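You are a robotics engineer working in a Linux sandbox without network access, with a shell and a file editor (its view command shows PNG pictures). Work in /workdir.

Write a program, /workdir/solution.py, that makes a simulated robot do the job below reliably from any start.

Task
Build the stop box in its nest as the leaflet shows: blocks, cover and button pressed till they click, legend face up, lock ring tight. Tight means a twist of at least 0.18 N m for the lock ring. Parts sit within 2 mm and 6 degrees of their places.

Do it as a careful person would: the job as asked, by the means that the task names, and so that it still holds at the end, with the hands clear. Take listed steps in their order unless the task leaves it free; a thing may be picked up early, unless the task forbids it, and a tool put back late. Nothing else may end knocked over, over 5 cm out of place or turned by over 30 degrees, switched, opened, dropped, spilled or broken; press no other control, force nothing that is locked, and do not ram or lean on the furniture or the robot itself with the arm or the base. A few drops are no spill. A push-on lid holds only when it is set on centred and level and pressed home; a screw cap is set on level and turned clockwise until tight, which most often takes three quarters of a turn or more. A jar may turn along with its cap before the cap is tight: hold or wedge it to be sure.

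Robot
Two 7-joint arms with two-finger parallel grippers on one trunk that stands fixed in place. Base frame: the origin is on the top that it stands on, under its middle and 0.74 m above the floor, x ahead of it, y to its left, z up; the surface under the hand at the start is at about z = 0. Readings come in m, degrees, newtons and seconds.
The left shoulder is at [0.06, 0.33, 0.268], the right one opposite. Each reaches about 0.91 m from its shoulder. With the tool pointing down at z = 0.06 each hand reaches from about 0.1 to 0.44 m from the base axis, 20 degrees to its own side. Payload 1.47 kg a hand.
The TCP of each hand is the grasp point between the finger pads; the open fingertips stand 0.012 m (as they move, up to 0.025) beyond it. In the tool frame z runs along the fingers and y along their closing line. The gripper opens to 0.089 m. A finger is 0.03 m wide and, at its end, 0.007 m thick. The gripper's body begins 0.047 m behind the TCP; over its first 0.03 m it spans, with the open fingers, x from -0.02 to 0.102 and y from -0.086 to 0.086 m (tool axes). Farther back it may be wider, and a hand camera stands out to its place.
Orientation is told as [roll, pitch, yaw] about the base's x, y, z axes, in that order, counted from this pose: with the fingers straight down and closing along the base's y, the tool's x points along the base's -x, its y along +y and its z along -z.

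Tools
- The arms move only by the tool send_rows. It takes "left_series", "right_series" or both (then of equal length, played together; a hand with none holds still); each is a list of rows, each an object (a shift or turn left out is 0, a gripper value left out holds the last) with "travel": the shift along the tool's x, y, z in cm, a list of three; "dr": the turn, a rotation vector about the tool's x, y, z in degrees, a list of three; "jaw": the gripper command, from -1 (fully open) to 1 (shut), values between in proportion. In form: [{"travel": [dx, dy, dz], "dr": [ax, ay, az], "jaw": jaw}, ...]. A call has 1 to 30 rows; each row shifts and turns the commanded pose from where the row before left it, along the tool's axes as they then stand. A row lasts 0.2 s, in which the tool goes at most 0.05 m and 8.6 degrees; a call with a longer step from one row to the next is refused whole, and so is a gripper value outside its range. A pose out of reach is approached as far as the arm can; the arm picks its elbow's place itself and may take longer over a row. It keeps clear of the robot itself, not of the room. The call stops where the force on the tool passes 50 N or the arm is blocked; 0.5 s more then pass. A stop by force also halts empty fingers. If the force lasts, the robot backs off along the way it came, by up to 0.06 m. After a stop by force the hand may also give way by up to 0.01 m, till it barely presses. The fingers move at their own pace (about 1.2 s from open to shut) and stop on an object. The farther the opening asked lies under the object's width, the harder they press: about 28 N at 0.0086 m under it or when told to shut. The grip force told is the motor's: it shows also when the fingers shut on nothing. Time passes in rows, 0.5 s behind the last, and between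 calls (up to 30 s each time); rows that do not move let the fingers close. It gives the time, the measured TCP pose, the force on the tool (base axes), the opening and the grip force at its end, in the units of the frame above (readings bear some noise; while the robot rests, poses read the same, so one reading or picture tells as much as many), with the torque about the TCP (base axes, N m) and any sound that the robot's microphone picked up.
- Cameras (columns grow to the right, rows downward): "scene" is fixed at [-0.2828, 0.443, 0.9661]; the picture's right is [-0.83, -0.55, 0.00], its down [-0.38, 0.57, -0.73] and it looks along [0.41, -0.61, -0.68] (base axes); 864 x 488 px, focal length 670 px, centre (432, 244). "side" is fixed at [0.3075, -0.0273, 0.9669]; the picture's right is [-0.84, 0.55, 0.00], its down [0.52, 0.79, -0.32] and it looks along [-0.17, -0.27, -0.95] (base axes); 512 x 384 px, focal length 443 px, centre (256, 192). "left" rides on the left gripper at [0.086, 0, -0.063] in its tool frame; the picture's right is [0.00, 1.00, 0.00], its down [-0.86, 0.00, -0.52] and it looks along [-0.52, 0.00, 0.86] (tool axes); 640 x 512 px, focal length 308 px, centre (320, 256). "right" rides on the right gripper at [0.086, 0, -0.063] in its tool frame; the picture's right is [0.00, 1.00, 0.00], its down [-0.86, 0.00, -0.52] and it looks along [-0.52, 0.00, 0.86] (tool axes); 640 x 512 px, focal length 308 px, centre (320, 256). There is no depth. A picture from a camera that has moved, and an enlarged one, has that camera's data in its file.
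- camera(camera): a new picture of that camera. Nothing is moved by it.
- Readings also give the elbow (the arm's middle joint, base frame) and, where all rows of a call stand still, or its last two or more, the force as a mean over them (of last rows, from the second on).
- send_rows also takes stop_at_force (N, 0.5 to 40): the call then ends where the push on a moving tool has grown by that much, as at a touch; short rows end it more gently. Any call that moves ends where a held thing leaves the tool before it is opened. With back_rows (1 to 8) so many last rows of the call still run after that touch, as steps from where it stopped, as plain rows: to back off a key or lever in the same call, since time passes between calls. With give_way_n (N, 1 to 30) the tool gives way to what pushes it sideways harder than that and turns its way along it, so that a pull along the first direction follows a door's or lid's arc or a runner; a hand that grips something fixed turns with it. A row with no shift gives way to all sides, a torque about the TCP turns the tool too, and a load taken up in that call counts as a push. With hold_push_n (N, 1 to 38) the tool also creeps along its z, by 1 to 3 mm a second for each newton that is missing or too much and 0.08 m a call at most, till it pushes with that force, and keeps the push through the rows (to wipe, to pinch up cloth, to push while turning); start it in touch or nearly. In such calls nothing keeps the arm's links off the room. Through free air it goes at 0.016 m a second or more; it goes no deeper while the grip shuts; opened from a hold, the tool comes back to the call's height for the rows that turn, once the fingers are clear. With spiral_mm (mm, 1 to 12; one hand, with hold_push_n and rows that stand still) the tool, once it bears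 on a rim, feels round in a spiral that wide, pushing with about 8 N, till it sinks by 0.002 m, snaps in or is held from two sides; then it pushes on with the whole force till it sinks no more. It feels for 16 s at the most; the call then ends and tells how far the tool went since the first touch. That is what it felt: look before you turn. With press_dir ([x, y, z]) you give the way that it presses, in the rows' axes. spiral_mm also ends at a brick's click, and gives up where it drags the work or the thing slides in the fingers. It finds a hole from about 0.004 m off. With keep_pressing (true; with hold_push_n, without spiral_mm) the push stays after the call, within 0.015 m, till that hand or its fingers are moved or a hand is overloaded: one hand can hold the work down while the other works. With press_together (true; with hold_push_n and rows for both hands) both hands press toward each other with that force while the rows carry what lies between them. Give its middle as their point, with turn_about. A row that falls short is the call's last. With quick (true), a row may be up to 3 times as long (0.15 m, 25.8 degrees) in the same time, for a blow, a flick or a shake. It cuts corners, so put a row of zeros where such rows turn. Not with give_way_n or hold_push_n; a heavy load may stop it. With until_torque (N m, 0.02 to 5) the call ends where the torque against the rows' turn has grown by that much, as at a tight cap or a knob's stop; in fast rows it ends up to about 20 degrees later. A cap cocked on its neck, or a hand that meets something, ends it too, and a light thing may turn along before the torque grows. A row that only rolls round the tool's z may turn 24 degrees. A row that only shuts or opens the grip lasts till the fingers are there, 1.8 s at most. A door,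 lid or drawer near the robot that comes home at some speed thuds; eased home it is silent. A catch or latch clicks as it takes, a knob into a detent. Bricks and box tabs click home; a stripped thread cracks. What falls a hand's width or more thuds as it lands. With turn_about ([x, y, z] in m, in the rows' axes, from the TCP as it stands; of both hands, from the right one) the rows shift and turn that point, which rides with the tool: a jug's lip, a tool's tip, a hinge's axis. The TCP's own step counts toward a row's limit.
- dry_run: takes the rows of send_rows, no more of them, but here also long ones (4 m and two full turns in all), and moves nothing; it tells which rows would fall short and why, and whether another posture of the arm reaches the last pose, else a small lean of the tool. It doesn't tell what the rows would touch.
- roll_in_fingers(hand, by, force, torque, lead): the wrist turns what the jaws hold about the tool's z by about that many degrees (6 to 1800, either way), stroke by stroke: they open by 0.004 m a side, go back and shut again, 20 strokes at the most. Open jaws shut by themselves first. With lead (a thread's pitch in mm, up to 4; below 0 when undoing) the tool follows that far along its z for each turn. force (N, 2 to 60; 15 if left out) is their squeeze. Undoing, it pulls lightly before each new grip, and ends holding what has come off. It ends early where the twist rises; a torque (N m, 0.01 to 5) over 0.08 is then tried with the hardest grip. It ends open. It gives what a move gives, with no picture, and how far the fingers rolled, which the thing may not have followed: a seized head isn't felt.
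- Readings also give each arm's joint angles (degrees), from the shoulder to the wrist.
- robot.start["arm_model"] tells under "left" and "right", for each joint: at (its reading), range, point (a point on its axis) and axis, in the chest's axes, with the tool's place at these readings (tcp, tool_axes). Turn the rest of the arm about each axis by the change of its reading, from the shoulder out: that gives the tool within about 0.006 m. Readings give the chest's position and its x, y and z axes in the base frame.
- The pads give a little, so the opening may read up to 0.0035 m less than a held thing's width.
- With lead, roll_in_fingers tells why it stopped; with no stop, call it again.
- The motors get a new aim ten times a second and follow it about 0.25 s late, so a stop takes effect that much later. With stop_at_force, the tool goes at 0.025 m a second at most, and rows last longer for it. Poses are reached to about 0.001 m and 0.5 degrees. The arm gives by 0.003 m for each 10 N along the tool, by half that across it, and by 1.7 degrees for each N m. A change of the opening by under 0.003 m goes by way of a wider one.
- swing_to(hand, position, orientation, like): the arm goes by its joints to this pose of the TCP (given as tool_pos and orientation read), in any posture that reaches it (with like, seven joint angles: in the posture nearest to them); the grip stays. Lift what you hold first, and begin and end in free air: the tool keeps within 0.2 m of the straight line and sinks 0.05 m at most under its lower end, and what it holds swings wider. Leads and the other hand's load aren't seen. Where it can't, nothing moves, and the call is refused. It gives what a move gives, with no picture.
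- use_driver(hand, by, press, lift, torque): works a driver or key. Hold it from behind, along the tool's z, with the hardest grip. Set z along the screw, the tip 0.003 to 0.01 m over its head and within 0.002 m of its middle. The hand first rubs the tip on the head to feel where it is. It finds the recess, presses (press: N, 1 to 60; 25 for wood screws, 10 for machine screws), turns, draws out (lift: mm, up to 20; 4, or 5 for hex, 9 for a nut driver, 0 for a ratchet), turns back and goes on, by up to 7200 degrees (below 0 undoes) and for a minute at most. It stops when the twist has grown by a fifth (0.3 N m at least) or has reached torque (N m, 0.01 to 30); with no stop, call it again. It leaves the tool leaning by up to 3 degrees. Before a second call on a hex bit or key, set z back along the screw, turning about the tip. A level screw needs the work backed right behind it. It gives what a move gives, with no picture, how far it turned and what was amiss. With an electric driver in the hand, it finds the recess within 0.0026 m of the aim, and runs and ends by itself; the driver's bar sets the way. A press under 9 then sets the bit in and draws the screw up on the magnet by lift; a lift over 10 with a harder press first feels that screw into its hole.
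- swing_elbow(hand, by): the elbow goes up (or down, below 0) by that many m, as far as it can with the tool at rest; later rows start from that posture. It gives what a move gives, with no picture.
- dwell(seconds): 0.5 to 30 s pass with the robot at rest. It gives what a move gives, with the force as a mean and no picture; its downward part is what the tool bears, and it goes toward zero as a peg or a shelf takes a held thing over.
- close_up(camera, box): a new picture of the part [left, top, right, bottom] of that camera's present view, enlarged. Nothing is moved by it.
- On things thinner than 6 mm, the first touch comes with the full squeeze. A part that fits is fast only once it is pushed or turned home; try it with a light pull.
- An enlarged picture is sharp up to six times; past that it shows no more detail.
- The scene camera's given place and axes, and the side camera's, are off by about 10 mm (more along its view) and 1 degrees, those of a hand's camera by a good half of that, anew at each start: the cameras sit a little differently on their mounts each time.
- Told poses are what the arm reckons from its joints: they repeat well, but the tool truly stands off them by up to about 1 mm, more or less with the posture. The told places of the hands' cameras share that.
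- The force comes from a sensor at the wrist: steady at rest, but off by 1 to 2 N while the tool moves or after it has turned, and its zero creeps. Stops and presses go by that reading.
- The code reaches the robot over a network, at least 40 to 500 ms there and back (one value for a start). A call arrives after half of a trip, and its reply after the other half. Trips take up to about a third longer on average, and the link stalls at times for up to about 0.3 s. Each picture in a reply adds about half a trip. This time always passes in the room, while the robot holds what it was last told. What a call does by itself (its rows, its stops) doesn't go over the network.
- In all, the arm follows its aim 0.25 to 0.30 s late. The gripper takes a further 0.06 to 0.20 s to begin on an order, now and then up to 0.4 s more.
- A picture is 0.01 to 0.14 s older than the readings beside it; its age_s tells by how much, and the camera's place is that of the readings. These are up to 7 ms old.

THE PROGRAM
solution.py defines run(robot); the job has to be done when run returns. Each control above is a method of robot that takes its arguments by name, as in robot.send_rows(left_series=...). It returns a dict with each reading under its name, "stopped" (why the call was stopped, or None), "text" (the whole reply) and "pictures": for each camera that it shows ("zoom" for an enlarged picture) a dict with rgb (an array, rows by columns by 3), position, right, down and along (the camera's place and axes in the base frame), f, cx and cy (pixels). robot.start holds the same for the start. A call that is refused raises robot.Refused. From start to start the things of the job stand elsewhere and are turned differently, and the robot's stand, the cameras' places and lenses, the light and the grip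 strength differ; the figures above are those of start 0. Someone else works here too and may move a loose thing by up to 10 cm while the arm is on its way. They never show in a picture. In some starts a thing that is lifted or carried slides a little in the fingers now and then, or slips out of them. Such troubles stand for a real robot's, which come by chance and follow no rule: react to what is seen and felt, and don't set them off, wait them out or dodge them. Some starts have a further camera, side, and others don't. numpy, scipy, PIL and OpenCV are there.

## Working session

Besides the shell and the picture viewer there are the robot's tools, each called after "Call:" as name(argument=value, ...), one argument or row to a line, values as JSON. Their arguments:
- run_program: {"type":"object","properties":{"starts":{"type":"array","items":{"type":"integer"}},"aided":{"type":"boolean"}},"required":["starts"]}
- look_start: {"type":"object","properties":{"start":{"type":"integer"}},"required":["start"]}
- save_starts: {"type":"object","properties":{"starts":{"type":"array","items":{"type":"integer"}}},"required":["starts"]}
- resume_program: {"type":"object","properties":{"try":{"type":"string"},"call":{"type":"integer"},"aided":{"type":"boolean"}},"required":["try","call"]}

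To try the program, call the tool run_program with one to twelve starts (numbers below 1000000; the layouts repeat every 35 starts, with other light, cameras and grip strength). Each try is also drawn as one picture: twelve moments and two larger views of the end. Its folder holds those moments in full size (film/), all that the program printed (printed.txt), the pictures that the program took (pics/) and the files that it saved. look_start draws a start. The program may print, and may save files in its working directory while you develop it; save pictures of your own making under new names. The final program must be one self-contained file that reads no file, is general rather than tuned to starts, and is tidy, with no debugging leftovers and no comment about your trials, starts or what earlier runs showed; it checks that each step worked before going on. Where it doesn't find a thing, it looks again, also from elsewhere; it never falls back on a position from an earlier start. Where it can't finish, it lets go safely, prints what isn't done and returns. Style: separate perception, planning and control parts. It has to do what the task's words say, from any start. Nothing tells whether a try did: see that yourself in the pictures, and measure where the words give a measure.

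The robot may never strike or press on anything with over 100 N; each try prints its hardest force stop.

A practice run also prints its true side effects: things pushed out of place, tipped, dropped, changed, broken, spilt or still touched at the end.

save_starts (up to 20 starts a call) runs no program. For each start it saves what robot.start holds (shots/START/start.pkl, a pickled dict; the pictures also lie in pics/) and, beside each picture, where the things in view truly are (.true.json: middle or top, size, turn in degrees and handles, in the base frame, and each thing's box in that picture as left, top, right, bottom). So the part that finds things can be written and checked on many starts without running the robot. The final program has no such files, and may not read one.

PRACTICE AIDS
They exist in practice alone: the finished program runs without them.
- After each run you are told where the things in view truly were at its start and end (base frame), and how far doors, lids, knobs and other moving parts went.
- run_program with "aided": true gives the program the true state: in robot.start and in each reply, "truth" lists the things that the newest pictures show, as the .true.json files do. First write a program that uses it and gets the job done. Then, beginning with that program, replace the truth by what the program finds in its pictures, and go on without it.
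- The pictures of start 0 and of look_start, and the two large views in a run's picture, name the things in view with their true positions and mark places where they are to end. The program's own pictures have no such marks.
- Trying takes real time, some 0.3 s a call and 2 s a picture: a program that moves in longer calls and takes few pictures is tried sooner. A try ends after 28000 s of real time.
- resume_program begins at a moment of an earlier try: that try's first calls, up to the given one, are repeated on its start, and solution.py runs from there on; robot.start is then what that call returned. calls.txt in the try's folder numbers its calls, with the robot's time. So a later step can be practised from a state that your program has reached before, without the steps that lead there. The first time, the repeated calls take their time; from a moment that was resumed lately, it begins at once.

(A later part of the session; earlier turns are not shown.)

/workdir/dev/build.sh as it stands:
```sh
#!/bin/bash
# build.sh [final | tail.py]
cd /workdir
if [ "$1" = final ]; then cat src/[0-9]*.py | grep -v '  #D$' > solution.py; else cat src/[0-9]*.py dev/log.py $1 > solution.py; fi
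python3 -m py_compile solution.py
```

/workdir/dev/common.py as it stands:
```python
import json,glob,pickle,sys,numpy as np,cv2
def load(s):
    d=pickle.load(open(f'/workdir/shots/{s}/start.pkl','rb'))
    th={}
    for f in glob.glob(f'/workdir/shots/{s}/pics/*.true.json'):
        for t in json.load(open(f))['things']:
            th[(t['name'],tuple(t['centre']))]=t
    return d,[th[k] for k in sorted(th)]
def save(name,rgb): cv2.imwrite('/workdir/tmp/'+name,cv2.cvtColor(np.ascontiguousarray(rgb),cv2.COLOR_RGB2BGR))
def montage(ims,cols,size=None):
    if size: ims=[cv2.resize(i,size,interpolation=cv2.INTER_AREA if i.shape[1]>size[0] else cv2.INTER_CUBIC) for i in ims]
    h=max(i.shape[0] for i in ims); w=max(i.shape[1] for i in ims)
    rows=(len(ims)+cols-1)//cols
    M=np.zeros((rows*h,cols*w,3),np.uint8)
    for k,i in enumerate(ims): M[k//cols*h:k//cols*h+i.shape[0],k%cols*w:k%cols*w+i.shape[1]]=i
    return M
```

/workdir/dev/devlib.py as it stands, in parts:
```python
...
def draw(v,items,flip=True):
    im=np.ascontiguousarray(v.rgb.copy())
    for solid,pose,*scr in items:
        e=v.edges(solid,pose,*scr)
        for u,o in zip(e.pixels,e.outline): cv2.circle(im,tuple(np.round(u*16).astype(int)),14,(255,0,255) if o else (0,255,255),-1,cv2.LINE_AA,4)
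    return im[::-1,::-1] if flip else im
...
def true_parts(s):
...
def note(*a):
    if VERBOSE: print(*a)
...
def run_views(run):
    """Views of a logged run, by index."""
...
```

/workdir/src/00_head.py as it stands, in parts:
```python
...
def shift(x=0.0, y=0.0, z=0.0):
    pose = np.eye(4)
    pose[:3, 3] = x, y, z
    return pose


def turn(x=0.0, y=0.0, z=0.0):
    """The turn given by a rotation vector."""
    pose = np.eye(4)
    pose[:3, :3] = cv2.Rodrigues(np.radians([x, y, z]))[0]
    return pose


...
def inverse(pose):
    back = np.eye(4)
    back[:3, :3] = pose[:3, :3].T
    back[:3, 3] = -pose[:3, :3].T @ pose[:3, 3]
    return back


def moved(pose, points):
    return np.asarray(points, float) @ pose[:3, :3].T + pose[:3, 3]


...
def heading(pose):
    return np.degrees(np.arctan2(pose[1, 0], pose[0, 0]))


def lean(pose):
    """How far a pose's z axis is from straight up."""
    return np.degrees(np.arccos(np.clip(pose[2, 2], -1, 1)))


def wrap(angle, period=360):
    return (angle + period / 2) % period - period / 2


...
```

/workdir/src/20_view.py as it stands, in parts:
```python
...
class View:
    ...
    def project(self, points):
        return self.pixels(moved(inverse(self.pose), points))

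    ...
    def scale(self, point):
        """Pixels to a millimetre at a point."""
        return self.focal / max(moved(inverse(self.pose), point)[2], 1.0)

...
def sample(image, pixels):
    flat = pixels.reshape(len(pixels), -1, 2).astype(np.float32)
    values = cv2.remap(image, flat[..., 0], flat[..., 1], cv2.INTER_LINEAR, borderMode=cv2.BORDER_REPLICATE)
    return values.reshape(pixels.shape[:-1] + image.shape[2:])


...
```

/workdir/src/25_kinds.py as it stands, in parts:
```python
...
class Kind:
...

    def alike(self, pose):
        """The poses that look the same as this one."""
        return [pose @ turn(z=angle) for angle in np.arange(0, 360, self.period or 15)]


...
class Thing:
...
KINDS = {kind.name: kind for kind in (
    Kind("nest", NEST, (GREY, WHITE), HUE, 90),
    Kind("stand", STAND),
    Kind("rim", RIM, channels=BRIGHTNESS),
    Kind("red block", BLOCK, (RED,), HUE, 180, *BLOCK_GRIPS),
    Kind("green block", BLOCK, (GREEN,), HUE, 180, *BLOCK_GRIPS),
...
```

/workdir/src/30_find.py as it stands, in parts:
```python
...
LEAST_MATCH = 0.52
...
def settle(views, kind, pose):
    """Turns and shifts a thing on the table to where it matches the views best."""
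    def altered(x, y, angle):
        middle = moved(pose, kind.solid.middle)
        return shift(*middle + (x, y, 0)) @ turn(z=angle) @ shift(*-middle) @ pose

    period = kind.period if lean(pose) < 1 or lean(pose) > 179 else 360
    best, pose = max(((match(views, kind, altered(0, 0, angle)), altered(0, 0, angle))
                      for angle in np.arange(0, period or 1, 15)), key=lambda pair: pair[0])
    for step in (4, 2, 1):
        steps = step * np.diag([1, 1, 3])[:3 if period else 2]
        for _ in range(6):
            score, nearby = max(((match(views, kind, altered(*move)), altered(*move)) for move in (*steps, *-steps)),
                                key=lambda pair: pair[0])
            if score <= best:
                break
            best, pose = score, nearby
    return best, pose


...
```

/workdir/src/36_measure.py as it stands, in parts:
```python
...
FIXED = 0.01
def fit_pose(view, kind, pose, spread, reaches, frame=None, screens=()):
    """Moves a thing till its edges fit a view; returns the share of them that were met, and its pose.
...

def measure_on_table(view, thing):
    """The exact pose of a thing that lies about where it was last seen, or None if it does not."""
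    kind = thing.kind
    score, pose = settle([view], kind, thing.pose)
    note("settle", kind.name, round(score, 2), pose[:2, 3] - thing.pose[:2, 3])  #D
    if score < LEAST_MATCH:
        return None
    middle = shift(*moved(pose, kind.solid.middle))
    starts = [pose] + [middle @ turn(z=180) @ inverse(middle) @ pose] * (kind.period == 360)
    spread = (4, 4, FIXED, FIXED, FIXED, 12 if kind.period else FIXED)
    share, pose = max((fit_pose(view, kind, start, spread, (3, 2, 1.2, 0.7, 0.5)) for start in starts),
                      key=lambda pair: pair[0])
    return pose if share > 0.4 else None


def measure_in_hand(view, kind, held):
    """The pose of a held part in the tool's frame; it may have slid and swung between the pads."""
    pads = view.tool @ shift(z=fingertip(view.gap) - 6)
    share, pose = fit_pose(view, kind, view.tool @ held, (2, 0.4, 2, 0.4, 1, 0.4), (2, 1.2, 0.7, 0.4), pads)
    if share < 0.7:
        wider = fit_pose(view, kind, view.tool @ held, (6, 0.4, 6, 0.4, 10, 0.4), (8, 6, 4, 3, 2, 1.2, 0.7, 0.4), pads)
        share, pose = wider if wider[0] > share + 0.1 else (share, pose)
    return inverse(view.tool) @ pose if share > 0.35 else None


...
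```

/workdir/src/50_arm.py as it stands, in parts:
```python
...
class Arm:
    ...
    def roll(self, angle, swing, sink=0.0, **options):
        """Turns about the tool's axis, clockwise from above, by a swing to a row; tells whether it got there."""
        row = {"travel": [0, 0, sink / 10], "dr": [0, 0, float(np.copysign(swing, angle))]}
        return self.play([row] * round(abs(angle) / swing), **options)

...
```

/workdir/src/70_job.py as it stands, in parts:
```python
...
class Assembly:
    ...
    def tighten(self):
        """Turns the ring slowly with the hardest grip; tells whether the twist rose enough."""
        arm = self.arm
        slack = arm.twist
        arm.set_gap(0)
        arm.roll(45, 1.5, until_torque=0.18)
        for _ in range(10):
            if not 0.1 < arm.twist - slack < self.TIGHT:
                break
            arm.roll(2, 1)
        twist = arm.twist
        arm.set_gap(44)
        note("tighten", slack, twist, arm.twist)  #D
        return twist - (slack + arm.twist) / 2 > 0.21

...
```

View /workdir/tmp/a.png

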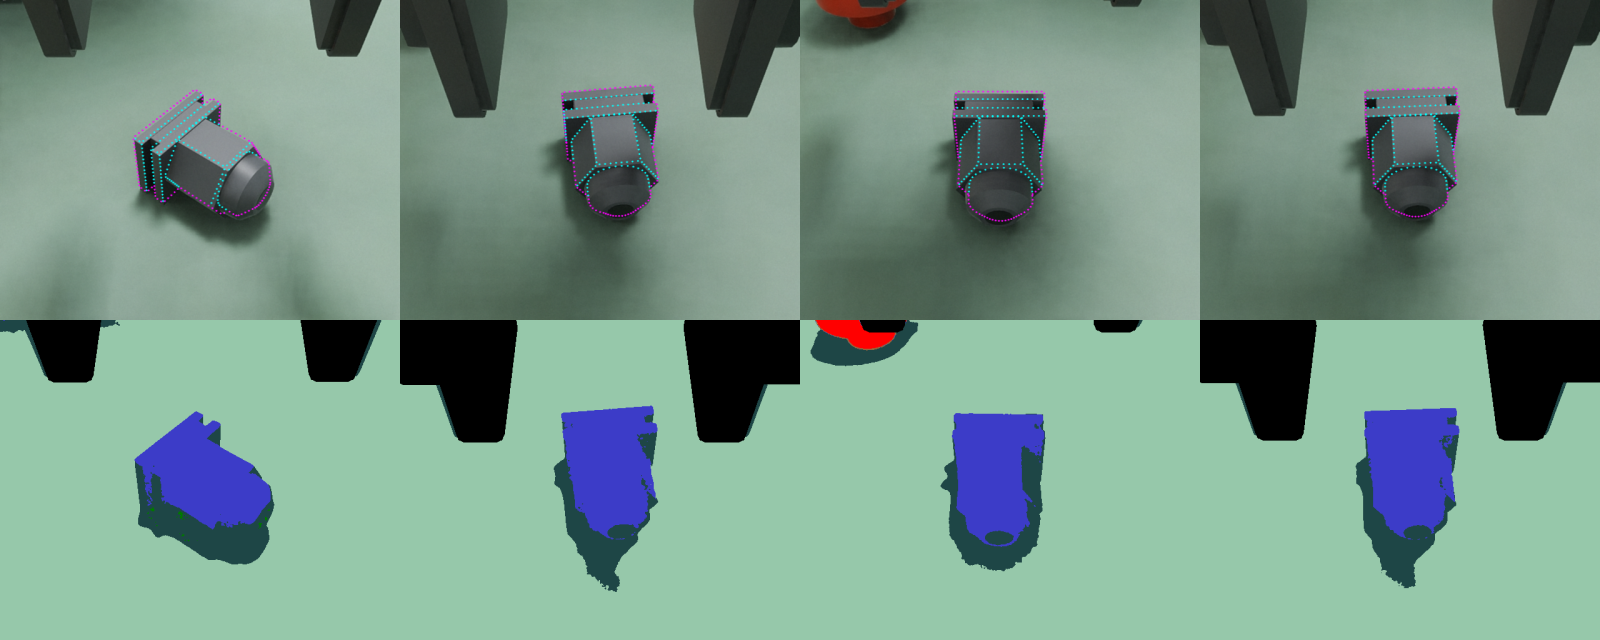

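```bash
cd /workdir/dev; cat dims.py; grep -v '^    ' ../runs/027_start27/log.txt | grep -v '^view' | cut -c1-150 | grep -E 'STEP|insert|truth|GRASP|press|NOT' | head -n 70
```

```text
from devlib import *
from scipy.spatial import cKDTree
def fit_dims(make,d0,dspread,cases,reaches,verbose=True):
    """cases: dict(x0,spread,update(x),items=[(view,key,place,channels,screens)]); make(dims,key)->Solid"""
    d=np.array(d0,float); xs=[np.array(c['x0'],float) for c in cases]; nd=len(d)
    for reach in reaches:
        cache={}
        def solids(key):
            if key not in cache:
                S=make(d,key); P=[make(d+.02*np.eye(nd)[i],key).samples for i in range(nd)]
                cache[key]=S,[(cKDTree(p[:,:3]),p) for p in P]
            return cache[key]
        H=np.diag(1/np.array(dspread,float)**2); g=-(d-d0)/np.array(dspread,float)**2; back=[]; allm=[]
        for c,x in zip(cases,xs):
            if 'update' in c: c['update'](x)
            A,B,r=[],[],[]
            for v,key,place,ch,scr in c['items']:
                S,P=solids(key); T=place(x); pose=v.pose@T
                e=c.get('edges',lambda v,S,pose,scr:v.edges(S,pose,scr))(v,S,pose,scr)
                if len(e.points)<8: continue
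                sc=v.scale(moved(pose,S.middle)); off,found=find_edges(v,e,reach*sc,ch)
                f=lambda T,p:((v.pixels(moved(T,p))-e.pixels)*e.normals).sum(1)/sc
                m=off/sc; tol=max(reach/3,.1); w=found/np.sqrt(1+(m/tol)**2)/tol*.3
                A.append(np.array([f(place(x+1e-3*u),e.points)/1e-3 for u in np.eye(len(x))]).T*w[:,None])
                D=np.array([f(T,p[t.query(e.points)[1],:3])/.02 for t,p in P]).T; D[np.abs(D)>3]=0
                B.append(D*w[:,None]); r.append(m*w); allm.append(np.where(found,m,9))
            A,B,r=np.vstack(A),np.vstack(B),np.concatenate(r); W=1/np.array(c['spread'],float)**2
            Ai=np.linalg.inv(A.T@A+np.diag(W)); ga=A.T@r-W*(x-c.get('prior',0)); AB=A.T@B
            H+=B.T@B-AB.T@Ai@AB; g+=B.T@r-AB.T@Ai@ga; back.append((Ai,ga,AB))
        dd=np.linalg.solve(H,g); d+=dd
        for x,(Ai,ga,AB) in zip(xs,back): x+=Ai@(ga-AB@dd)
        m=np.abs(np.concatenate(allm))
        if verbose: print(reach,d,'median miss %.3f within .2: %.2f'%(np.median(m),np.mean(m<.2)))
    if verbose: print('sigma',np.sqrt(np.diag(np.linalg.inv(H))))
    for c,x in zip(cases,xs):
        if 'update' in c: c['update'](x)
    return d,xs
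STEP red block
GRASP red block right [341.46 -61.81   0.    30.  ] tilt 0 34 True
truth red block err [-0.45  0.1   0.  ] yaw -0.2 tilt 0 lean 0.0 [0.0, 0.044]
truth red block err [-0.33  0.81  0.51] yaw 0.1 tilt 0 lean 0.5 [0.058, 0.102]
insert (0, 0) short by 0.9
truth red block err [-0.27  0.7   0.  ] yaw 0.1 tilt 0 lean 0.0 [0.01, 0.054]
STEP green block
GRASP green block right [101.9    6.07   0.    21.  ] tilt 30 34 False
truth green block err [-0.06  0.14  0.  ] yaw 0.6 tilt 0 lean 0.0 [0.0, 0.044]
GRASP green block right [208.  16.   0.  60.] tilt 0 34 True
truth green block err [-0.12  0.25  0.  ] yaw 0.0 tilt 0 lean 0.0 [0.0, 0.044]
truth green block err [0.45 0.31 0.66] yaw 0.3 tilt 0 lean 0.3 [0.058, 0.102]
insert (0, 0) short by 0.6
truth green block err [-0.31  0.38  0.  ] yaw -0.0 tilt 0 lean 0.0 [0.01, 0.054]
STEP red block
GRASP red block left [-20.75 168.72   0.    -6.  ] tilt 15 12 False
truth red block err [-1.75 -0.28  0.  ] yaw 6.0 tilt 0 lean 0.0 [0.0, 0.044]
GRASP red block right [ 192.   32.    0. -160.] tilt 0 34 True
truth red block err [-0.05  0.35  0.  ] yaw 0.1 tilt 0 lean 0.0 [0.0, 0.044]
truth red block err [-0.41 -0.09  1.37] yaw 0.1 tilt 1 lean 0.5 [0.054, 0.098]
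insert (0, 0) short by 1.0
truth red block err [-0.33  0.04  0.  ] yaw 0.0 tilt 0 lean 0.0 [0.01, 0.054]
STEP gland
GRASP gland right [ 361.16 -126.79    0.   -156.  ] tilt 0 23.1 True
truth gland err [0.27 0.2  0.3 ] yaw 0.3 tilt 0 lean 0.0 [0.0, 0.021]
GRASP gland right [ 340.32 -132.9     0.      5.27] tilt 0 23.1 True
truth gland err [ 0.31 -0.2   0.3 ] yaw 0.5 tilt 0 lean 0.0 [0.0, 0.021]
truth gland err [ 0.27 -0.06  0.87] yaw -0.1 tilt 0 lean 0.4 [0.059, 0.08]
insert (0, 0) short by 20.1
insert (np.float64(0.6), np.float64(0.0)) short by 1.5
truth gland err [ 0.5   0.14 -0.2 ] yaw 0.0 tilt 2 lean 0.0 [0.014, 0.036]
STEP cover
GRASP cover right [  84.61 -166.26    0.     33.  ] tilt 15 68 False
truth cover err [-0.47 -0.24  2.5 ] yaw 0.0 tilt 0 lean 0.0 [0.0, 0.061]
GRASP cover right [192.   0.   0.  60.] tilt 0 68 True
truth cover err [-0.77  0.09  2.5 ] yaw 0.7 tilt 0 lean 0.0 [0.0, 0.061]
truth cover err [-0.05 -0.28  4.18] yaw -0.2 tilt 0 lean 0.3 [0.059, 0.12]
insert (0, 0) short by 5.5
insert (np.float64(0.8), np.float64(0.0)) short by 1.9
truth cover err [-0.68  0.7   2.5 ] yaw -0.0 tilt 0 lean 0.0 [0.029, 0.09]
STEP legend
GRASP legend right [257.99 141.2   16.     0.  ] tilt 0 58 True
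truth legend err [-0.24  0.35 -0.5 ] yaw 90.0 tilt 0 lean 0.0 [0.016, 0.019]
truth legend err [-0.2   0.07  1.06] yaw 179.8 tilt 0 lean 0.5 [0.096, 0.099]
insert (0, 0) short by 13.2
insert (np.float64(0.8), np.float64(0.0)) short by 3.8
truth legend err [-0.04 -0.35 -0.5 ] yaw -179.6 tilt 0 lean 0.0 [0.062, 0.065]
STEP ring
GRASP ring right [ 343.4  -207.01    0.      0.  ] tilt 0 32.8 True
truth ring err [-0.02  0.5  -0.  ] yaw 93.0 tilt 0 lean 0.0 [0.0, 0.01]
truth ring err [-0.68 -0.59 -0.29] yaw 48.2 tilt 0 lean 0.6 [0.098, 0.108]
insert (0, 0) short by 0.2
```

```bash
cd /workdir/dev; cat > g2.py <<'E'
from devlib import *
V,get=run_views(sys.argv[1]); name=sys.argv[2]
ims=[]
for i,d in enumerate(V):
    for n,T in d.get('items',[]):
        if n==name and d['side']=='right':
            v=get(i); ims.append(draw(v,[(KINDS[n].solid,T)])); print(i,v.rgb.shape,round(v.focal))
save('a.png',montage(ims,3,(640,512)))
E
python3 g2.py 027_start0 gland
```

```text
20 (512, 640, 3) 868
21 (512, 640, 3) 531
22 (512, 640, 3) 796
```

View /workdir/tmp/a.png

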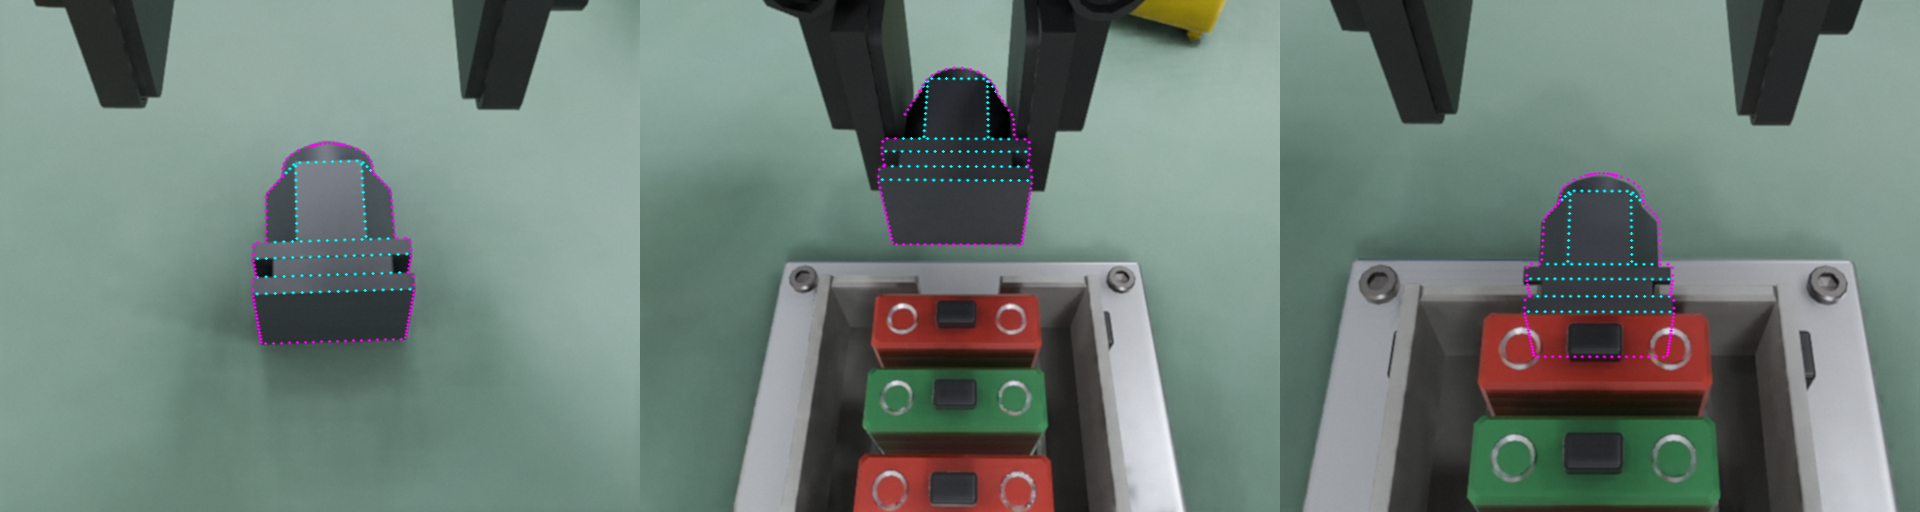

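```bash
cd /workdir; python3 - <<'E'
import re
p='src/36_measure.py'; s=open(p).read()
a=s.index('def measure_on_table'); b=s.index('def measure_in_hand')
s=s[:a]+'''def snap_to_edges(view, kind, pose):
    """Shifts and turns a thing on the table to where its edges meet the strongest ones of the picture."""
    middle = moved(pose, kind.solid.middle)
    shifts, step = np.mgrid[-9:10, -9:10, :1].reshape(3, -1).T, 0.7 * view.scale(middle)
    options = []
    for angle in range(-24, 25, 4) if kind.period_at(pose) else [0]:
        turned = shift(*middle) @ turn(z=angle) @ shift(*-middle) @ pose
        edges = view.edges(kind.solid, turned)
        if len(edges.points):
            pixels = view.project(moved(turned, edges.points) + shifts[:, None])
            change = sample(view.smooth, pixels + step * edges.normals) - sample(view.smooth, pixels - step * edges.normals)
            scores = np.sqrt(np.minimum(np.linalg.norm(change @ kind.channels.T, axis=2), 50)).mean(1)
            options.append((scores.max(), shift(*shifts[scores.argmax()]) @ turned))
    return max(options, key=lambda option: option[0], default=(0, pose))[1]


def measure_on_table(view, thing):
    """The exact pose of a thing that lies about where it was last seen, or None if it does not."""
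    kind = thing.kind
    score, pose = settle([view], kind, thing.pose)
    note("settle", kind.name, round(score, 2), pose[:2, 3] - thing.pose[:2, 3])  #D
    if score < LEAST_MATCH:
        return None
    middle = shift(*moved(pose, kind.solid.middle))
    starts = [pose] + [middle @ turn(z=180) @ inverse(middle) @ pose] * (kind.period_at(pose) == 360)
    spread = (2, 2, FIXED, FIXED, FIXED, 6 if kind.period_at(pose) else FIXED)
    share, pose = max((fit_pose(view, kind, snap_to_edges(view, kind, start), spread, (1.5, 1, 0.7, 0.5))
                       for start in starts), key=lambda pair: pair[0])
    return pose if share > 0.4 else None


'''+s[b:]
open(p,'w').write(s)
p='src/25_kinds.py'; s=open(p).read()
s=s.replace('''    def alike(self, pose):''','''    def period_at(self, pose):
        """The least turn on the table that leaves it the same as it lies."""
        return self.period if abs(pose[2, 2]) > 0.999 else 360

    def alike(self, pose):''')
open(p,'w').write(s)
p='src/30_find.py'; s=open(p).read()
s=s.replace("period = kind.period if lean(pose) < 1 or lean(pose) > 179 else 360","period = kind.period_at(pose)")
open(p,'w').write(s)
p='src/70_job.py'; s=open(p).read()
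s=s.replace('''        for _ in range(10):
            if not 0.1 < arm.twist - slack < self.TIGHT:
                break
            arm.roll(2, 1)
''','''        for _ in range(14):
            if arm.twist - slack > self.TIGHT:
                break
            arm.roll(1.5, 1.5)
''')
open(p,'w').write(s)
E
cd dev; cat > g3.py <<'E'
from devlib import *
import time
rng=np.random.default_rng(0)
for run in ('027_start0','027_start5','027_start27','027_start9'):
    V,get=run_views(run)
    for i,d in enumerate(V):
        its=list(d.get('items',[]))
        if run=='027_start5' and i in (19,23,26): its=[('gland',[t for n,s,t in true_parts(5) if n=='gland'][0])]
        for n,T in its:
            if T[2,3] in (0,16) and d['side']=='right':
                v=get(i); errs=[]; t0=time.time()
                for k in range(3):
                    P=measure_on_table(v,Thing(KINDS[n],shift(*rng.normal(0,5,2))@T@turn(z=rng.uniform(0,360))))
                    errs.append(None if P is None else np.r_[P[:2,3]-T[:2,3],wrap(heading(P)-heading(T),KINDS[n].period or .001)])
                print(run,i,n,*errs,'%.1fs'%((time.time()-t0)/3))
E
OMP_NUM_THREADS=1 python3 g3.py
```

```text
027_start5 19 gland [ 0.78  0.88 -0.18] [ 0.77  0.85 -0.12] [ 0.77  0.85 -0.12] 0.3s
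027_start5 23 gland [ 0.53  0.86 -0.08] [ 0.53  0.86 -0.11] [ 0.53  0.89 -0.15] 0.3s
027_start5 26 gland [ 0.22  0.37 -0.14] [ 0.22  0.37 -0.13] [ 0.22  0.36 -0.14] 0.4s
```

```bash
cd /workdir/dev; sed -i 's/T\[2,3\] in (0,16)/round(T[2,3],1) in (0,16)/' g3.py; OMP_NUM_THREADS=1 python3 g3.py | cut -c1-130; cd ..; dev/build.sh
```

```text
027_start0 10 red block [0. 0. 0.] [0.   0.   0.01] [-0. -0.  0.] 0.2s
027_start0 11 red block [-0.   -0.01 -0.02] [-0.   -0.   -0.01] [ 0. -0. -0.] 0.2s
027_start0 14 green block [-0. -0. -0.] [-0.   -0.   -0.01] [-0.   -0.   -0.01] 0.2s
027_start0 17 red block [-0. -0.  0.] [ 0. -0.  0.] [0.   0.   0.01] 0.2s
027_start0 20 gland [0. 0. 0.] [-0. -0.  0.] [0.   0.   0.01] 0.4s
027_start0 23 cover [-0.11 -0.08 -0.47] [-0.01  0.01  0.07] [-0.01  0.01  0.03] 0.3s
027_start0 26 legend [0. 0. 0.] [-0.02  0.   -0.  ] [-0.  0.  0.] 0.1s
027_start0 29 ring [ 0. -0.  0.] [ 0.   -0.01 -0.  ] [-0. -0. -0.] 0.1s
027_start5 10 red block [0. 0. 0.] [-0.    0.    0.01] [-0.  0. -0.] 0.2s
027_start5 13 green block [0.   0.   0.01] [ 0. -0. -0.] [-0. -0. -0.] 0.2s
027_start5 16 red block [ 0.  0. -0.] [-0.  0. -0.] [-0.  0. -0.] 0.2s
027_start5 19 gland [ 0.79  0.89 -0.17] [ 0.79  0.89 -0.17] [ 0.77  0.85 -0.12] 0.3s
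027_start5 22 gland [0.   0.   0.01] [0.   0.   0.01] [ 0.   -0.    0.01] 0.3s
027_start5 23 gland [ 0.53  0.87 -0.09] [ 0.53  0.86 -0.1 ] [ 0.53  0.86 -0.1 ] 0.3s
027_start5 26 gland [ 0.22  0.37 -0.14] [ 0.22  0.37 -0.14] [ 0.22  0.37 -0.13] 0.4s
027_start5 29 gland [0. 0. 0.] [0.   0.   0.01] [-0.   -0.   -0.02] 0.4s
027_start5 45 gland [ 0.   -0.03  0.08] [ 0.   -0.04  0.09] [ 0.   -0.04  0.08] 0.3s
027_start5 55 gland [ 0.01 -0.01  0.04] [ 0.   -0.    0.01] [ 0. -0.  0.] 0.4s
027_start27 10 red block [-0.   -0.    0.02] [-0. -0.  0.] [-0.   -0.    0.02] 0.2s
027_start27 13 green block [ 0.   -0.    0.02] [-0. -0. -0.] [ 0.    0.   -0.02] 0.2s
027_start27 14 green block [ 0.   -0.    0.03] [-0.   -0.   -0.02] [-0.   -0.   -0.01] 0.2s
027_start27 19 red block [ 0.   -0.    0.01] [ 0.    0.   -0.01] [-0. -0.  0.] 0.2s
027_start27 22 gland [-1.38 -0.2  -8.5 ] [ -2.86  -0.45 -15.99] [-0.   -0.    0.01] 0.4s
027_start27 23 gland [-0. -0.  0.] [ 0.    0.   -0.01] [-0.    0.   -0.01] 0.4s
027_start27 26 cover [ 0.   -0.    0.01] [-0.55 -0.23 -1.59] [ 0.   -0.    0.01] 0.3s
027_start27 27 cover [-0.01 -0.01  0.04] [ 0.02  0.02 -0.07] [ 0.07  0.06 -0.21] 0.3s
027_start27 30 legend [-0.  0. -0.] [ 0.  0. -0.] [0. 0. 0.] 0.1s
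027_start27 33 ring [-0.01  0.01 -0.  ] [-0.01  0.    0.  ] [ 0.    0.01 -0.  ] 0.1s
027_start9 10 red block [-0.    0.    0.01] [0.   0.   0.03] [0. 0. 0.] 0.2s
027_start9 13 green block [-0.  0.  0.] [-0.  0.  0.] [-0. -0.  0.] 0.2s
```

```bash
cd /workdir; python3 - <<'E'
p='src/36_measure.py'; s=open(p).read()
s=s.replace("for angle in range(-24, 25, 4) if kind.period_at(pose) else [0]:","for angle in range(0, kind.period_at(pose) or 1, 5):")
a=s.index('    middle = shift(*moved(pose, kind.solid.middle))\n    starts'); b=s.index('    return pose if share > 0.4')
s=s[:a]+'''    spread = (2, 2, FIXED, FIXED, FIXED, 6 if kind.period_at(pose) else FIXED)
    share, pose = fit_pose(view, kind, snap_to_edges(view, kind, pose), spread, (1.5, 1, 0.7, 0.5))
'''+s[b:]
open(p,'w').write(s)
E
cd dev; OMP_NUM_THREADS=1 python3 g3.py | cut -c1-130 | grep -E 'gland|cover'; cd ..; dev/build.sh
```

```text
027_start0 20 gland [0. 0. 0.] [-0. -0.  0.] [0.   0.   0.01] 0.8s
027_start0 23 cover [-0.11 -0.08 -0.47] [-0.01  0.01  0.07] [-0.01  0.01  0.03] 0.4s
027_start5 19 gland [ 0.77  0.85 -0.12] [ 0.77  0.85 -0.12] [ 0.77  0.85 -0.12] 0.7s
027_start5 22 gland [0. 0. 0.] [0.   0.   0.01] [-0.  0.  0.] 0.7s
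027_start5 23 gland [ 0.53  0.87 -0.08] [ 0.53  0.87 -0.09] [ 0.52  0.84 -0.1 ] 0.7s
027_start5 26 gland [ 0.22  0.37 -0.14] [ 0.22  0.37 -0.14] [ 0.22  0.37 -0.13] 0.7s
027_start5 29 gland [0.   0.   0.01] [-0.    0.    0.01] [-0.  0.  0.] 0.7s
027_start5 45 gland [ 0.   -0.04  0.09] [ 0.   -0.04  0.08] [-0.   -0.04  0.08] 0.7s
027_start5 55 gland [ 0. -0. -0.] [ 0. -0.  0.] [ 0. -0.  0.] 0.7s
027_start27 22 gland [ 0.    0.   -0.01] [-0.01 -0.    0.01] [-0.    0.   -0.01] 0.6s
027_start27 23 gland [-0. -0.  0.] [ 0.    0.   -0.01] [-0. -0.  0.] 0.7s
027_start27 26 cover [ 0.   -0.    0.01] [-0.55 -0.23 -1.59] [ 0.   -0.    0.01] 0.3s
027_start27 27 cover [-0.01 -0.01  0.04] [ 0.02  0.02 -0.07] [ 0.07  0.06 -0.21] 0.3s
```

Call:
run_program(
  starts=[0,1,2,3,4,5,6,7,8,10],
  aided=true,
)

```text
start 0: the program ran to its end; ended at 476 s after 358 calls; force stops 0; side effects: none; picture: runs/028_start0/film.png
truly, at the start (base frame, m): cable gland middle [0.176, -0.045, 0.01], turned -157.0 degrees; legend plate middle [0.308, -0.06, 0.018], turned -90.0 degrees; stop box cover middle [0.198, -0.572, 0.031], turned 65.0 degrees; lock ring middle [0.346, -0.152, 0.005], turned 32.0 degrees; mushroom button middle [0.166, -0.233, 0.014], turned 140.0 degrees; red contact block middle [0.219, -0.1, 0.022], turned 74.0 degrees; green contact block middle [0.384, -0.247, 0.022], turned 71.0 degrees; red contact block middle [0.422, -0.38, 0.022], turned -62.0 degrees; leaflet middle [0.571, -0.2, 0.133], turned -89.0 degrees; stop box base middle [0.283, -0.365, 0.021], turned -90.0 degrees; worn brake disc middle [0.233, 0.09, 0.008], turned -80.0 degrees; leaflet middle [0.572, 0.295, 0.133], turned -90.0 degrees
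truly, at the end (base frame, m): cable gland middle [0.283, -0.41, 0.025], turned -90.0 degrees; legend plate middle [0.283, -0.365, 0.064], turned -91.0 degrees; stop box cover middle [0.283, -0.365, 0.06], turned 0.0 degrees; lock ring middle [0.283, -0.365, 0.07], turned -35.0 degrees; mushroom button middle [0.283, -0.365, 0.093], turned 94.0 degrees; red contact block middle [0.283, -0.381, 0.032], turned -90.0 degrees; green contact block middle [0.283, -0.365, 0.032], turned -90.0 degrees; red contact block middle [0.283, -0.349, 0.032], turned 90.0 degrees; stop box base middle [0.283, -0.365, 0.021], turned -90.0 degrees; leaflet middle [0.571, -0.2, 0.133], turned -89.0 degrees

start 1: the program ran to its end; ended at 675 s after 463 calls; force stops 0; side effects: none; picture: runs/028_start1/film.png
truly, at the start (base frame, m): cable gland middle [0.394, -0.199, 0.01], turned 141.0 degrees; legend plate middle [0.358, -0.06, 0.018], turned -90.0 degrees; stop box cover middle [0.512, -0.597, 0.031], turned 149.0 degrees; lock ring middle [0.379, -0.465, 0.005], turned 45.0 degrees; mushroom button middle [0.315, -0.474, 0.014], turned -68.0 degrees; red contact block middle [0.16, 0.024, 0.022], turned 80.0 degrees; green contact block middle [0.203, -0.336, 0.022], turned -154.0 degrees; red contact block middle [0.288, -0.219, 0.022], turned 52.0 degrees; stop box base middle [0.333, -0.365, 0.021], turned -90.0 degrees; leaflet middle [0.562, -0.284, 0.133], turned -80.0 degrees; worn brake disc middle [0.283, 0.09, 0.008], turned -80.0 degrees; joint cover middle [0.323, 0.225, 0.083], turned -90.0 degrees; safety goggles middle [0.518, -0.88, 0.257], turned -80.0 degrees
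truly, at the end (base frame, m): cable gland middle [0.334, -0.409, 0.025], turned -90.0 degrees; legend plate middle [0.333, -0.364, 0.064], turned -90.0 degrees; stop box cover middle [0.333, -0.365, 0.06], turned 180.0 degrees; lock ring middle [0.333, -0.365, 0.07], turned 173.0 degrees; mushroom button middle [0.334, -0.364, 0.093], turned 5.0 degrees; red contact block middle [0.333, -0.381, 0.032], turned -90.0 degrees; green contact block middle [0.333, -0.365, 0.032], turned 90.0 degrees; red contact block middle [0.333, -0.349, 0.032], turned -90.0 degrees; stop box base middle [0.333, -0.365, 0.021], turned -90.0 degrees; leaflet middle [0.562, -0.284, 0.133], turned -80.0 degrees; joint cover middle [0.323, 0.225, 0.083], turned -90.0 degrees
truly, parts that move: top tool cabinet drawer slides from 0 (shut) to 375 (open) mm: 0 at the start, 0 to 0 on the way, 0 at the end; second tool cabinet drawer slides from 0 (shut) to 375 (open) mm: 0 at the start, 0 to 0 on the way, 0 at the end
the gland did not go in

start 2: the program ran to its end; ended at 639 s after 417 calls; force stops 0; side effects: none; picture: runs/028_start2/film.png
truly, at the start (base frame, m): cable gland middle [0.334, -0.232, 0.01], turned 176.0 degrees; legend plate middle [0.358, -0.06, 0.018], turned -90.0 degrees; stop box cover middle [0.197, -0.491, 0.031], turned 127.0 degrees; lock ring middle [0.301, -0.574, 0.005], turned -81.0 degrees; mushroom button middle [0.489, -0.424, 0.014], turned -3.0 degrees; red contact block middle [0.473, -0.076, 0.022], turned 5.0 degrees; green contact block middle [0.322, -0.166, 0.022], turned 168.0 degrees; red contact block middle [0.461, -0.244, 0.022], turned -67.0 degrees; stop box base middle [0.333, -0.365, 0.021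], turned -90.0 degrees; worn brake disc middle [0.283, 0.09, 0.008], turned -80.0 degrees; joint cover middle [0.323, 0.225, 0.083], turned -90.0 degrees; safety goggles middle [0.518, -0.88, 0.257], turned -80.0 degrees; leaflet middle [0.629, -0.338, 0.133], turned -88.0 degrees
truly, at the end (base frame, m): cable gland middle [0.332, -0.41, 0.025], turned -91.0 degrees; legend plate middle [0.333, -0.365, 0.064], turned -91.0 degrees; stop box cover middle [0.333, -0.365, 0.06], turned 179.0 degrees; lock ring middle [0.333, -0.365, 0.07], turned -164.0 degrees; mushroom button middle [0.333, -0.365, 0.093], turned 169.0 degrees; red contact block middle [0.333, -0.349, 0.032], turned -90.0 degrees; green contact block middle [0.333, -0.365, 0.032], turned 90.0 degrees; red contact block middle [0.333, -0.381, 0.032], turned 90.0 degrees; stop box base middle [0.333, -0.365, 0.021], turned -91.0 degrees; leaflet middle [0.629, -0.338, 0.133], turned -88.0 degrees; joint cover middle [0.323, 0.225, 0.083], turned -90.0 degrees
the gland slipped out of the fingers
the gland does not sit in the fingers as it should
the gland did not go in

start 3: the program ran to its end; ended at 72 s after 41 calls; force stops 0; side effects: sb block0 is still touched; picture: runs/028_start3/film.png
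truly, at the start (base frame, m): cable gland middle [0.406, 0.225, 0.01], turned -121.0 degrees; legend plate middle [0.308, 0.19, 0.018], turned -90.0 degrees; stop box cover middle [0.288, -0.302, 0.031], turned -66.0 degrees; lock ring middle [0.315, -0.003, 0.005], turned -58.0 degrees; mushroom button middle [0.154, -0.127, 0.014], turned 129.0 degrees; red contact block middle [0.416, -0.138, 0.022], turned -142.0 degrees; green contact block middle [0.19, 0.045, 0.022], turned 174.0 degrees; red contact block middle [0.252, 0.154, 0.022], turned -20.0 degrees; leaflet middle [0.559, -0.116, 0.133], turned -91.0 degrees; stop box base middle [0.283, -0.115, 0.021], turned -90.0 degrees; safety goggles middle [0.468, -0.63, 0.257], turned -80.0 degrees; worn brake disc middle [0.233, 0.34, 0.008], turned -80.0 degrees; joint cover middle [0.273, 0.475, 0.083], turned -90.0 degrees
truly, at the end (base frame, m): cable gland middle [0.406, 0.225, 0.01], turned -121.0 degrees; legend plate middle [0.308, 0.19, 0.018], turned -90.0 degrees; stop box cover middle [0.288, -0.302, 0.031], turned -66.0 degrees; lock ring middle [0.315, -0.003, 0.005], turned -58.0 degrees; mushroom button middle [0.154, -0.127, 0.014], turned 129.0 degrees; red contact block middle [0.415, -0.139, 0.375], turned -142.0 degrees; green contact block middle [0.19, 0.045, 0.022], turned 174.0 degrees; red contact block middle [0.252, 0.154, 0.022], turned -20.0 degrees; joint cover middle [0.273, 0.475, 0.083], turned -90.0 degrees; leaflet middle [0.559, -0.116, 0.133], turned -91.0 degrees; leaflet middle [0.572, 0.545, 0.133], turned -90.0 degrees; stop box base middle [0.283, -0.115, 0.021], turned -90.0 degrees; worn brake disc middle [0.233, 0.34, 0.008], turned -80.0 degrees
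truly, parts that move: top tool cabinet drawer slides from 0 (shut) to 375 (open) mm: 0 at the start, 0 to 0 on the way, 0 at the end
Stopped: there is no place to set the red block down. Not done: red block, green block, red block, gland, cover, legend, ring, button.
there is no place to set the red block down

start 4: the program ran to its end; ended at 480 s after 339 calls; force stops 0; side effects: none; picture: runs/028_start4/film.png
truly, at the start (base frame, m): cable gland middle [0.466, -0.318, 0.01], turned -82.0 degrees; legend plate middle [0.358, -0.06, 0.018], turned -90.0 degrees; stop box cover middle [0.37, -0.502, 0.031], turned 132.0 degrees; lock ring middle [0.33, -0.254, 0.005], turned 11.0 degrees; mushroom button middle [0.267, -0.263, 0.014], turned -57.0 degrees; red contact block middle [0.212, -0.321, 0.022], turned -15.0 degrees; green contact block middle [0.418, -0.182, 0.022], turned -152.0 degrees; red contact block middle [0.224, -0.199, 0.022], turned 113.0 degrees; leaflet middle [0.619, -0.276, 0.133], turned -94.0 degrees; worn brake disc middle [0.283, 0.09, 0.008], turned -80.0 degrees; stop box base middle [0.333, -0.365, 0.021], turned -90.0 degrees; leaflet middle [0.622, 0.295, 0.133], turned -90.0 degrees
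truly, at the end (base frame, m): cable gland middle [0.333, -0.41, 0.025], turned -90.0 degrees; legend plate middle [0.334, -0.365, 0.064], turned -91.0 degrees; stop box cover middle [0.333, -0.365, 0.06], turned 180.0 degrees; lock ring middle [0.333, -0.365, 0.07], turned 2.0 degrees; mushroom button middle [0.334, -0.365, 0.093], turned -132.0 degrees; red contact block middle [0.333, -0.349, 0.032], turned -90.0 degrees; green contact block middle [0.333, -0.365, 0.032], turned 90.0 degrees; red contact block middle [0.333, -0.381, 0.032], turned -91.0 degrees; stop box base middle [0.333, -0.365, 0.021], turned -90.0 degrees; leaflet middle [0.619, -0.276, 0.133], turned -94.0 degrees; joint cover middle [0.323, 0.225, 0.083], turned -90.0 degrees

start 5: the program ran to its end; ended at 526 s after 330 calls; force stops 0; side effects: none; picture: runs/028_start5/film.png
truly, at the start (base frame, m): cable gland middle [0.149, -0.158, 0.01], turned 84.0 degrees; legend plate middle [0.258, -0.06, 0.018], turned -90.0 degrees; stop box cover middle [0.287, -0.208, 0.031], turned 162.0 degrees; lock ring middle [0.362, -0.427, 0.005], turned -18.0 degrees; mushroom button middle [0.194, -0.246, 0.014], turned 24.0 degrees; red contact block middle [0.261, -0.485, 0.022], turned 172.0 degrees; green contact block middle [0.23, 0.016, 0.022], turned -24.0 degrees; red contact block middle [0.324, -0.117, 0.022], turned 179.0 degrees; leaflet middle [0.529, -0.33, 0.133], turned -91.0 degrees; stop box base middle [0.233, -0.365, 0.021], turned -90.0 degrees; worn brake disc middle [0.183, 0.09, 0.008], turned -80.0 degrees; leaflet middle [0.522, 0.295, 0.133], turned -90.0 degrees
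truly, at the end (base frame, m): cable gland middle [0.233, -0.41, 0.025], turned -90.0 degrees; legend plate middle [0.234, -0.365, 0.064], turned -90.0 degrees; stop box cover middle [0.233, -0.365, 0.06], turned 90.0 degrees; lock ring middle [0.233, -0.365, 0.07], turned 109.0 degrees; mushroom button middle [0.233, -0.365, 0.093], turned -23.0 degrees; red contact block middle [0.233, -0.381, 0.032], turned 90.0 degrees; green contact block middle [0.233, -0.365, 0.032], turned 90.0 degrees; red contact block middle [0.233, -0.349, 0.032], turned 89.0 degrees; stop box base middle [0.233, -0.365, 0.021], turned -90.0 degrees; leaflet middle [0.529, -0.33, 0.133], turned -91.0 degrees; leaflet middle [0.522, 0.295, 0.133], turned -90.0 degrees

start 6: the program ran to its end; ended at 114 s after 68 calls; force stops 0; side effects: none; picture: runs/028_start6/film.png
truly, at the start (base frame, m): cable gland middle [0.3, -0.476, 0.01], turned -141.0 degrees; legend plate middle [0.358, -0.06, 0.018], turned -90.0 degrees; stop box cover middle [0.416, -0.531, 0.031], turned 177.0 degrees; lock ring middle [0.443, -0.367, 0.005], turned 49.0 degrees; mushroom button middle [0.203, -0.612, 0.014], turned 114.0 degrees; red contact block middle [0.413, -0.2, 0.022], turned 102.0 degrees; green contact block middle [0.187, -0.25, 0.022], turned 130.0 degrees; red contact block middle [0.255, -0.28, 0.022], turned -97.0 degrees; worn brake disc middle [0.283, 0.09, 0.008], turned -80.0 degrees; joint cover middle [0.323, 0.225, 0.083], turned -90.0 degrees; top tool cabinet drawer middle [0.416, -1.03, 0.123], slid to 0.0 (shut 0.0, open 0.375); leaflet middle [0.625, -0.328, 0.133], turned -91.0 degrees; stop box base middle [0.333, -0.365, 0.021], turned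 -90.0 degrees
truly, at the end (base frame, m): cable gland middle [0.3, -0.476, 0.01], turned -141.0 degrees; legend plate middle [0.358, -0.06, 0.018], turned -90.0 degrees; stop box cover middle [0.416, -0.531, 0.031], turned 177.0 degrees; lock ring middle [0.443, -0.367, 0.005], turned 49.0 degrees; mushroom button middle [0.203, -0.612, 0.014], turned 114.0 degrees; red contact block middle [0.333, -0.349, 0.033], turned -90.0 degrees; green contact block middle [0.187, -0.25, 0.022], turned 130.0 degrees; red contact block middle [0.255, -0.28, 0.022], turned -97.0 degrees; joint cover middle [0.323, 0.225, 0.083], turned -90.0 degrees; worn brake disc middle [0.283, 0.09, 0.008], turned -80.0 degrees
truly, parts that move: top tool cabinet drawer slides from 0 (shut) to 375 (open) mm: 0 at the start, 0 to 0 on the way, 0 at the end
Stopped: the red block was not found. Not done: red block, green block, red block, gland, cover, legend, ring, button.

start 7: the program ran to its end; ended at 538 s after 410 calls; force stops 0; side effects: none; picture: runs/028_start7/film.png
truly, at the start (base frame, m): cable gland middle [0.342, -0.201, 0.01], turned -56.0 degrees; legend plate middle [0.358, -0.06, 0.018], turned -90.0 degrees; stop box cover middle [0.382, -0.562, 0.031], turned 6.0 degrees; lock ring middle [0.414, -0.201, 0.005], turned 173.0 degrees; mushroom button middle [0.231, -0.373, 0.014], turned -145.0 degrees; red contact block middle [0.136, -0.143, 0.022], turned 18.0 degrees; green contact block middle [0.435, -0.306, 0.022], turned -14.0 degrees; red contact block middle [0.325, -0.274, 0.022], turned -52.0 degrees; stop box base middle [0.333, -0.365, 0.021], turned -90.0 degrees; joint cover middle [0.323, 0.225, 0.083],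 turned -90.0 degrees; leaflet middle [0.628, -0.337, 0.133], turned -89.0 degrees; worn brake disc middle [0.283, 0.09, 0.008], turned -80.0 degrees; safety goggles middle [0.518, -0.88, 0.257], turned -80.0 degrees; leaflet middle [0.622, 0.295, 0.133], turned -90.0 degrees
truly, at the end (base frame, m): cable gland middle [0.333, -0.41, 0.025], turned -91.0 degrees; legend plate middle [0.333, -0.365, 0.064], turned -90.0 degrees; stop box cover middle [0.333, -0.365, 0.06], turned -91.0 degrees; lock ring middle [0.333, -0.365, 0.07], turned 119.0 degrees; mushroom button middle [0.333, -0.365, 0.093], turned -176.0 degrees; red contact block middle [0.333, -0.381, 0.032], turned -91.0 degrees; green contact block middle [0.333, -0.365, 0.032], turned 89.0 degrees; red contact block middle [0.333, -0.349, 0.032], turned -91.0 degrees; stop box base middle [0.333, -0.365, 0.021], turned -91.0 degrees; leaflet middle [0.628, -0.337, 0.133], turned -89.0 degrees; joint cover middle [0.323, 0.225, 0.083], turned -90.0 degrees
the gland did not go in

start 8: the program ran to its end; ended at 503 s after 319 calls; force stops 0; side effects: none; picture: runs/028_start8/film.png
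truly, at the start (base frame, m): cable gland middle [0.197, -0.444, 0.01], turned -163.0 degrees; legend plate middle [0.358, -0.06, 0.018], turned -90.0 degrees; stop box cover middle [0.293, -0.553, 0.031], turned 98.0 degrees; lock ring middle [0.491, -0.159, 0.005], turned 77.0 degrees; mushroom button middle [0.399, -0.472, 0.014], turned 45.0 degrees; red contact block middle [0.199, -0.244, 0.022], turned 113.0 degrees; green contact block middle [0.27, -0.212, 0.022], turned 106.0 degrees; red contact block middle [0.465, -0.237, 0.022], turned -68.0 degrees; worn brake disc middle [0.283, 0.09, 0.008], turned -80.0 degrees; safety goggles middle [0.518, -0.88, 0.257], turned -80.0 degrees; joint cover middle [0.323, 0.225, 0.083], turned -90.0 degrees; stop box base middle [0.333, -0.365, 0.021], turned -90.0 degrees; leaflet middle [0.634, -0.4, 0.133], turned -90.0 degrees
truly, at the end (base frame, m): cable gland middle [0.333, -0.41, 0.025], turned -91.0 degrees; legend plate middle [0.333, -0.365, 0.064], turned -91.0 degrees; stop box cover middle [0.333, -0.365, 0.06], turned 89.0 degrees; lock ring middle [0.333, -0.365, 0.07], turned -52.0 degrees; mushroom button middle [0.333, -0.365, 0.093], turned 60.0 degrees; red contact block middle [0.333, -0.381, 0.032], turned -91.0 degrees; green contact block middle [0.333, -0.365, 0.032], turned -91.0 degrees; red contact block middle [0.333, -0.349, 0.032], turned 89.0 degrees; stop box base middle [0.333, -0.365, 0.021], turned -91.0 degrees; leaflet middle [0.634, -0.4, 0.133], turned -90.0 degrees; joint cover middle [0.323, 0.225, 0.083], turned -90.0 degrees

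start 10: the program ran to its end; ended at 105 s after 70 calls; force stops 0; side effects: none; picture: runs/028_start10/film.png
truly, at the start (base frame, m): cable gland middle [0.395, -0.113, 0.01], turned -129.0 degrees; legend plate middle [0.308, 0.19, 0.018], turned -90.0 degrees; stop box cover middle [0.289, -0.247, 0.031], turned -128.0 degrees; lock ring middle [0.297, -0.001, 0.005], turned 176.0 degrees; mushroom button middle [0.137, -0.207, 0.014], turned 74.0 degrees; red contact block middle [0.137, -0.096, 0.022], turned -23.0 degrees; green contact block middle [0.416, -0.178, 0.022], turned 110.0 degrees; red contact block middle [0.179, 0.087, 0.022], turned 163.0 degrees; safety goggles middle [0.468, -0.63, 0.257], turned -80.0 degrees; leaflet middle [0.577, -0.056, 0.133], turned -91.0 degrees; stop box base middle [0.283, -0.115, 0.021], turned -90.0 degrees; top tool cabinet drawer middle [0.366, -0.78, 0.123], slid to 0.0 (shut 0.0, open 0.375); second tool cabinet drawer middle [0.366, -0.78, 0.015], slid to 0.0 (shut 0.0, open 0.375)
truly, at the end (base frame, m): cable gland middle [0.395, -0.113, 0.01], turned -129.0 degrees; legend plate middle [0.308, 0.19, 0.018], turned -90.0 degrees; stop box cover middle [0.289, -0.247, 0.031], turned -128.0 degrees; lock ring middle [0.297, -0.001, 0.005], turned 176.0 degrees; mushroom button middle [0.137, -0.207, 0.014], turned 74.0 degrees; red contact block middle [0.283, -0.099, 0.032], turned -90.0 degrees; green contact block middle [0.369, 0.08, 0.022], turned 60.0 degrees; red contact block middle [0.179, 0.087, 0.022], turned 163.0 degrees; leaflet middle [0.577, -0.056, 0.133], turned -91.0 degrees; stop box base middle [0.283, -0.115, 0.021], turned -90.0 degrees; worn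 brake disc middle [0.233, 0.34, 0.008], turned -80.0 degrees; leaflet middle [0.572, 0.545, 0.133], turned -90.0 degrees
truly, parts that move: top tool cabinet drawer slides from 0 (shut) to 375 (open) mm: 0 at the start, 0 to 0 on the way, 0 at the end; second tool cabinet drawer slides from 0 (shut) to 375 (open) mm: 0 at the start, 0 to 0 on the way, 0 at the end
Stopped: there is no place to set the green block down. Not done: green block, red block, gland, cover, legend, ring, button.
```

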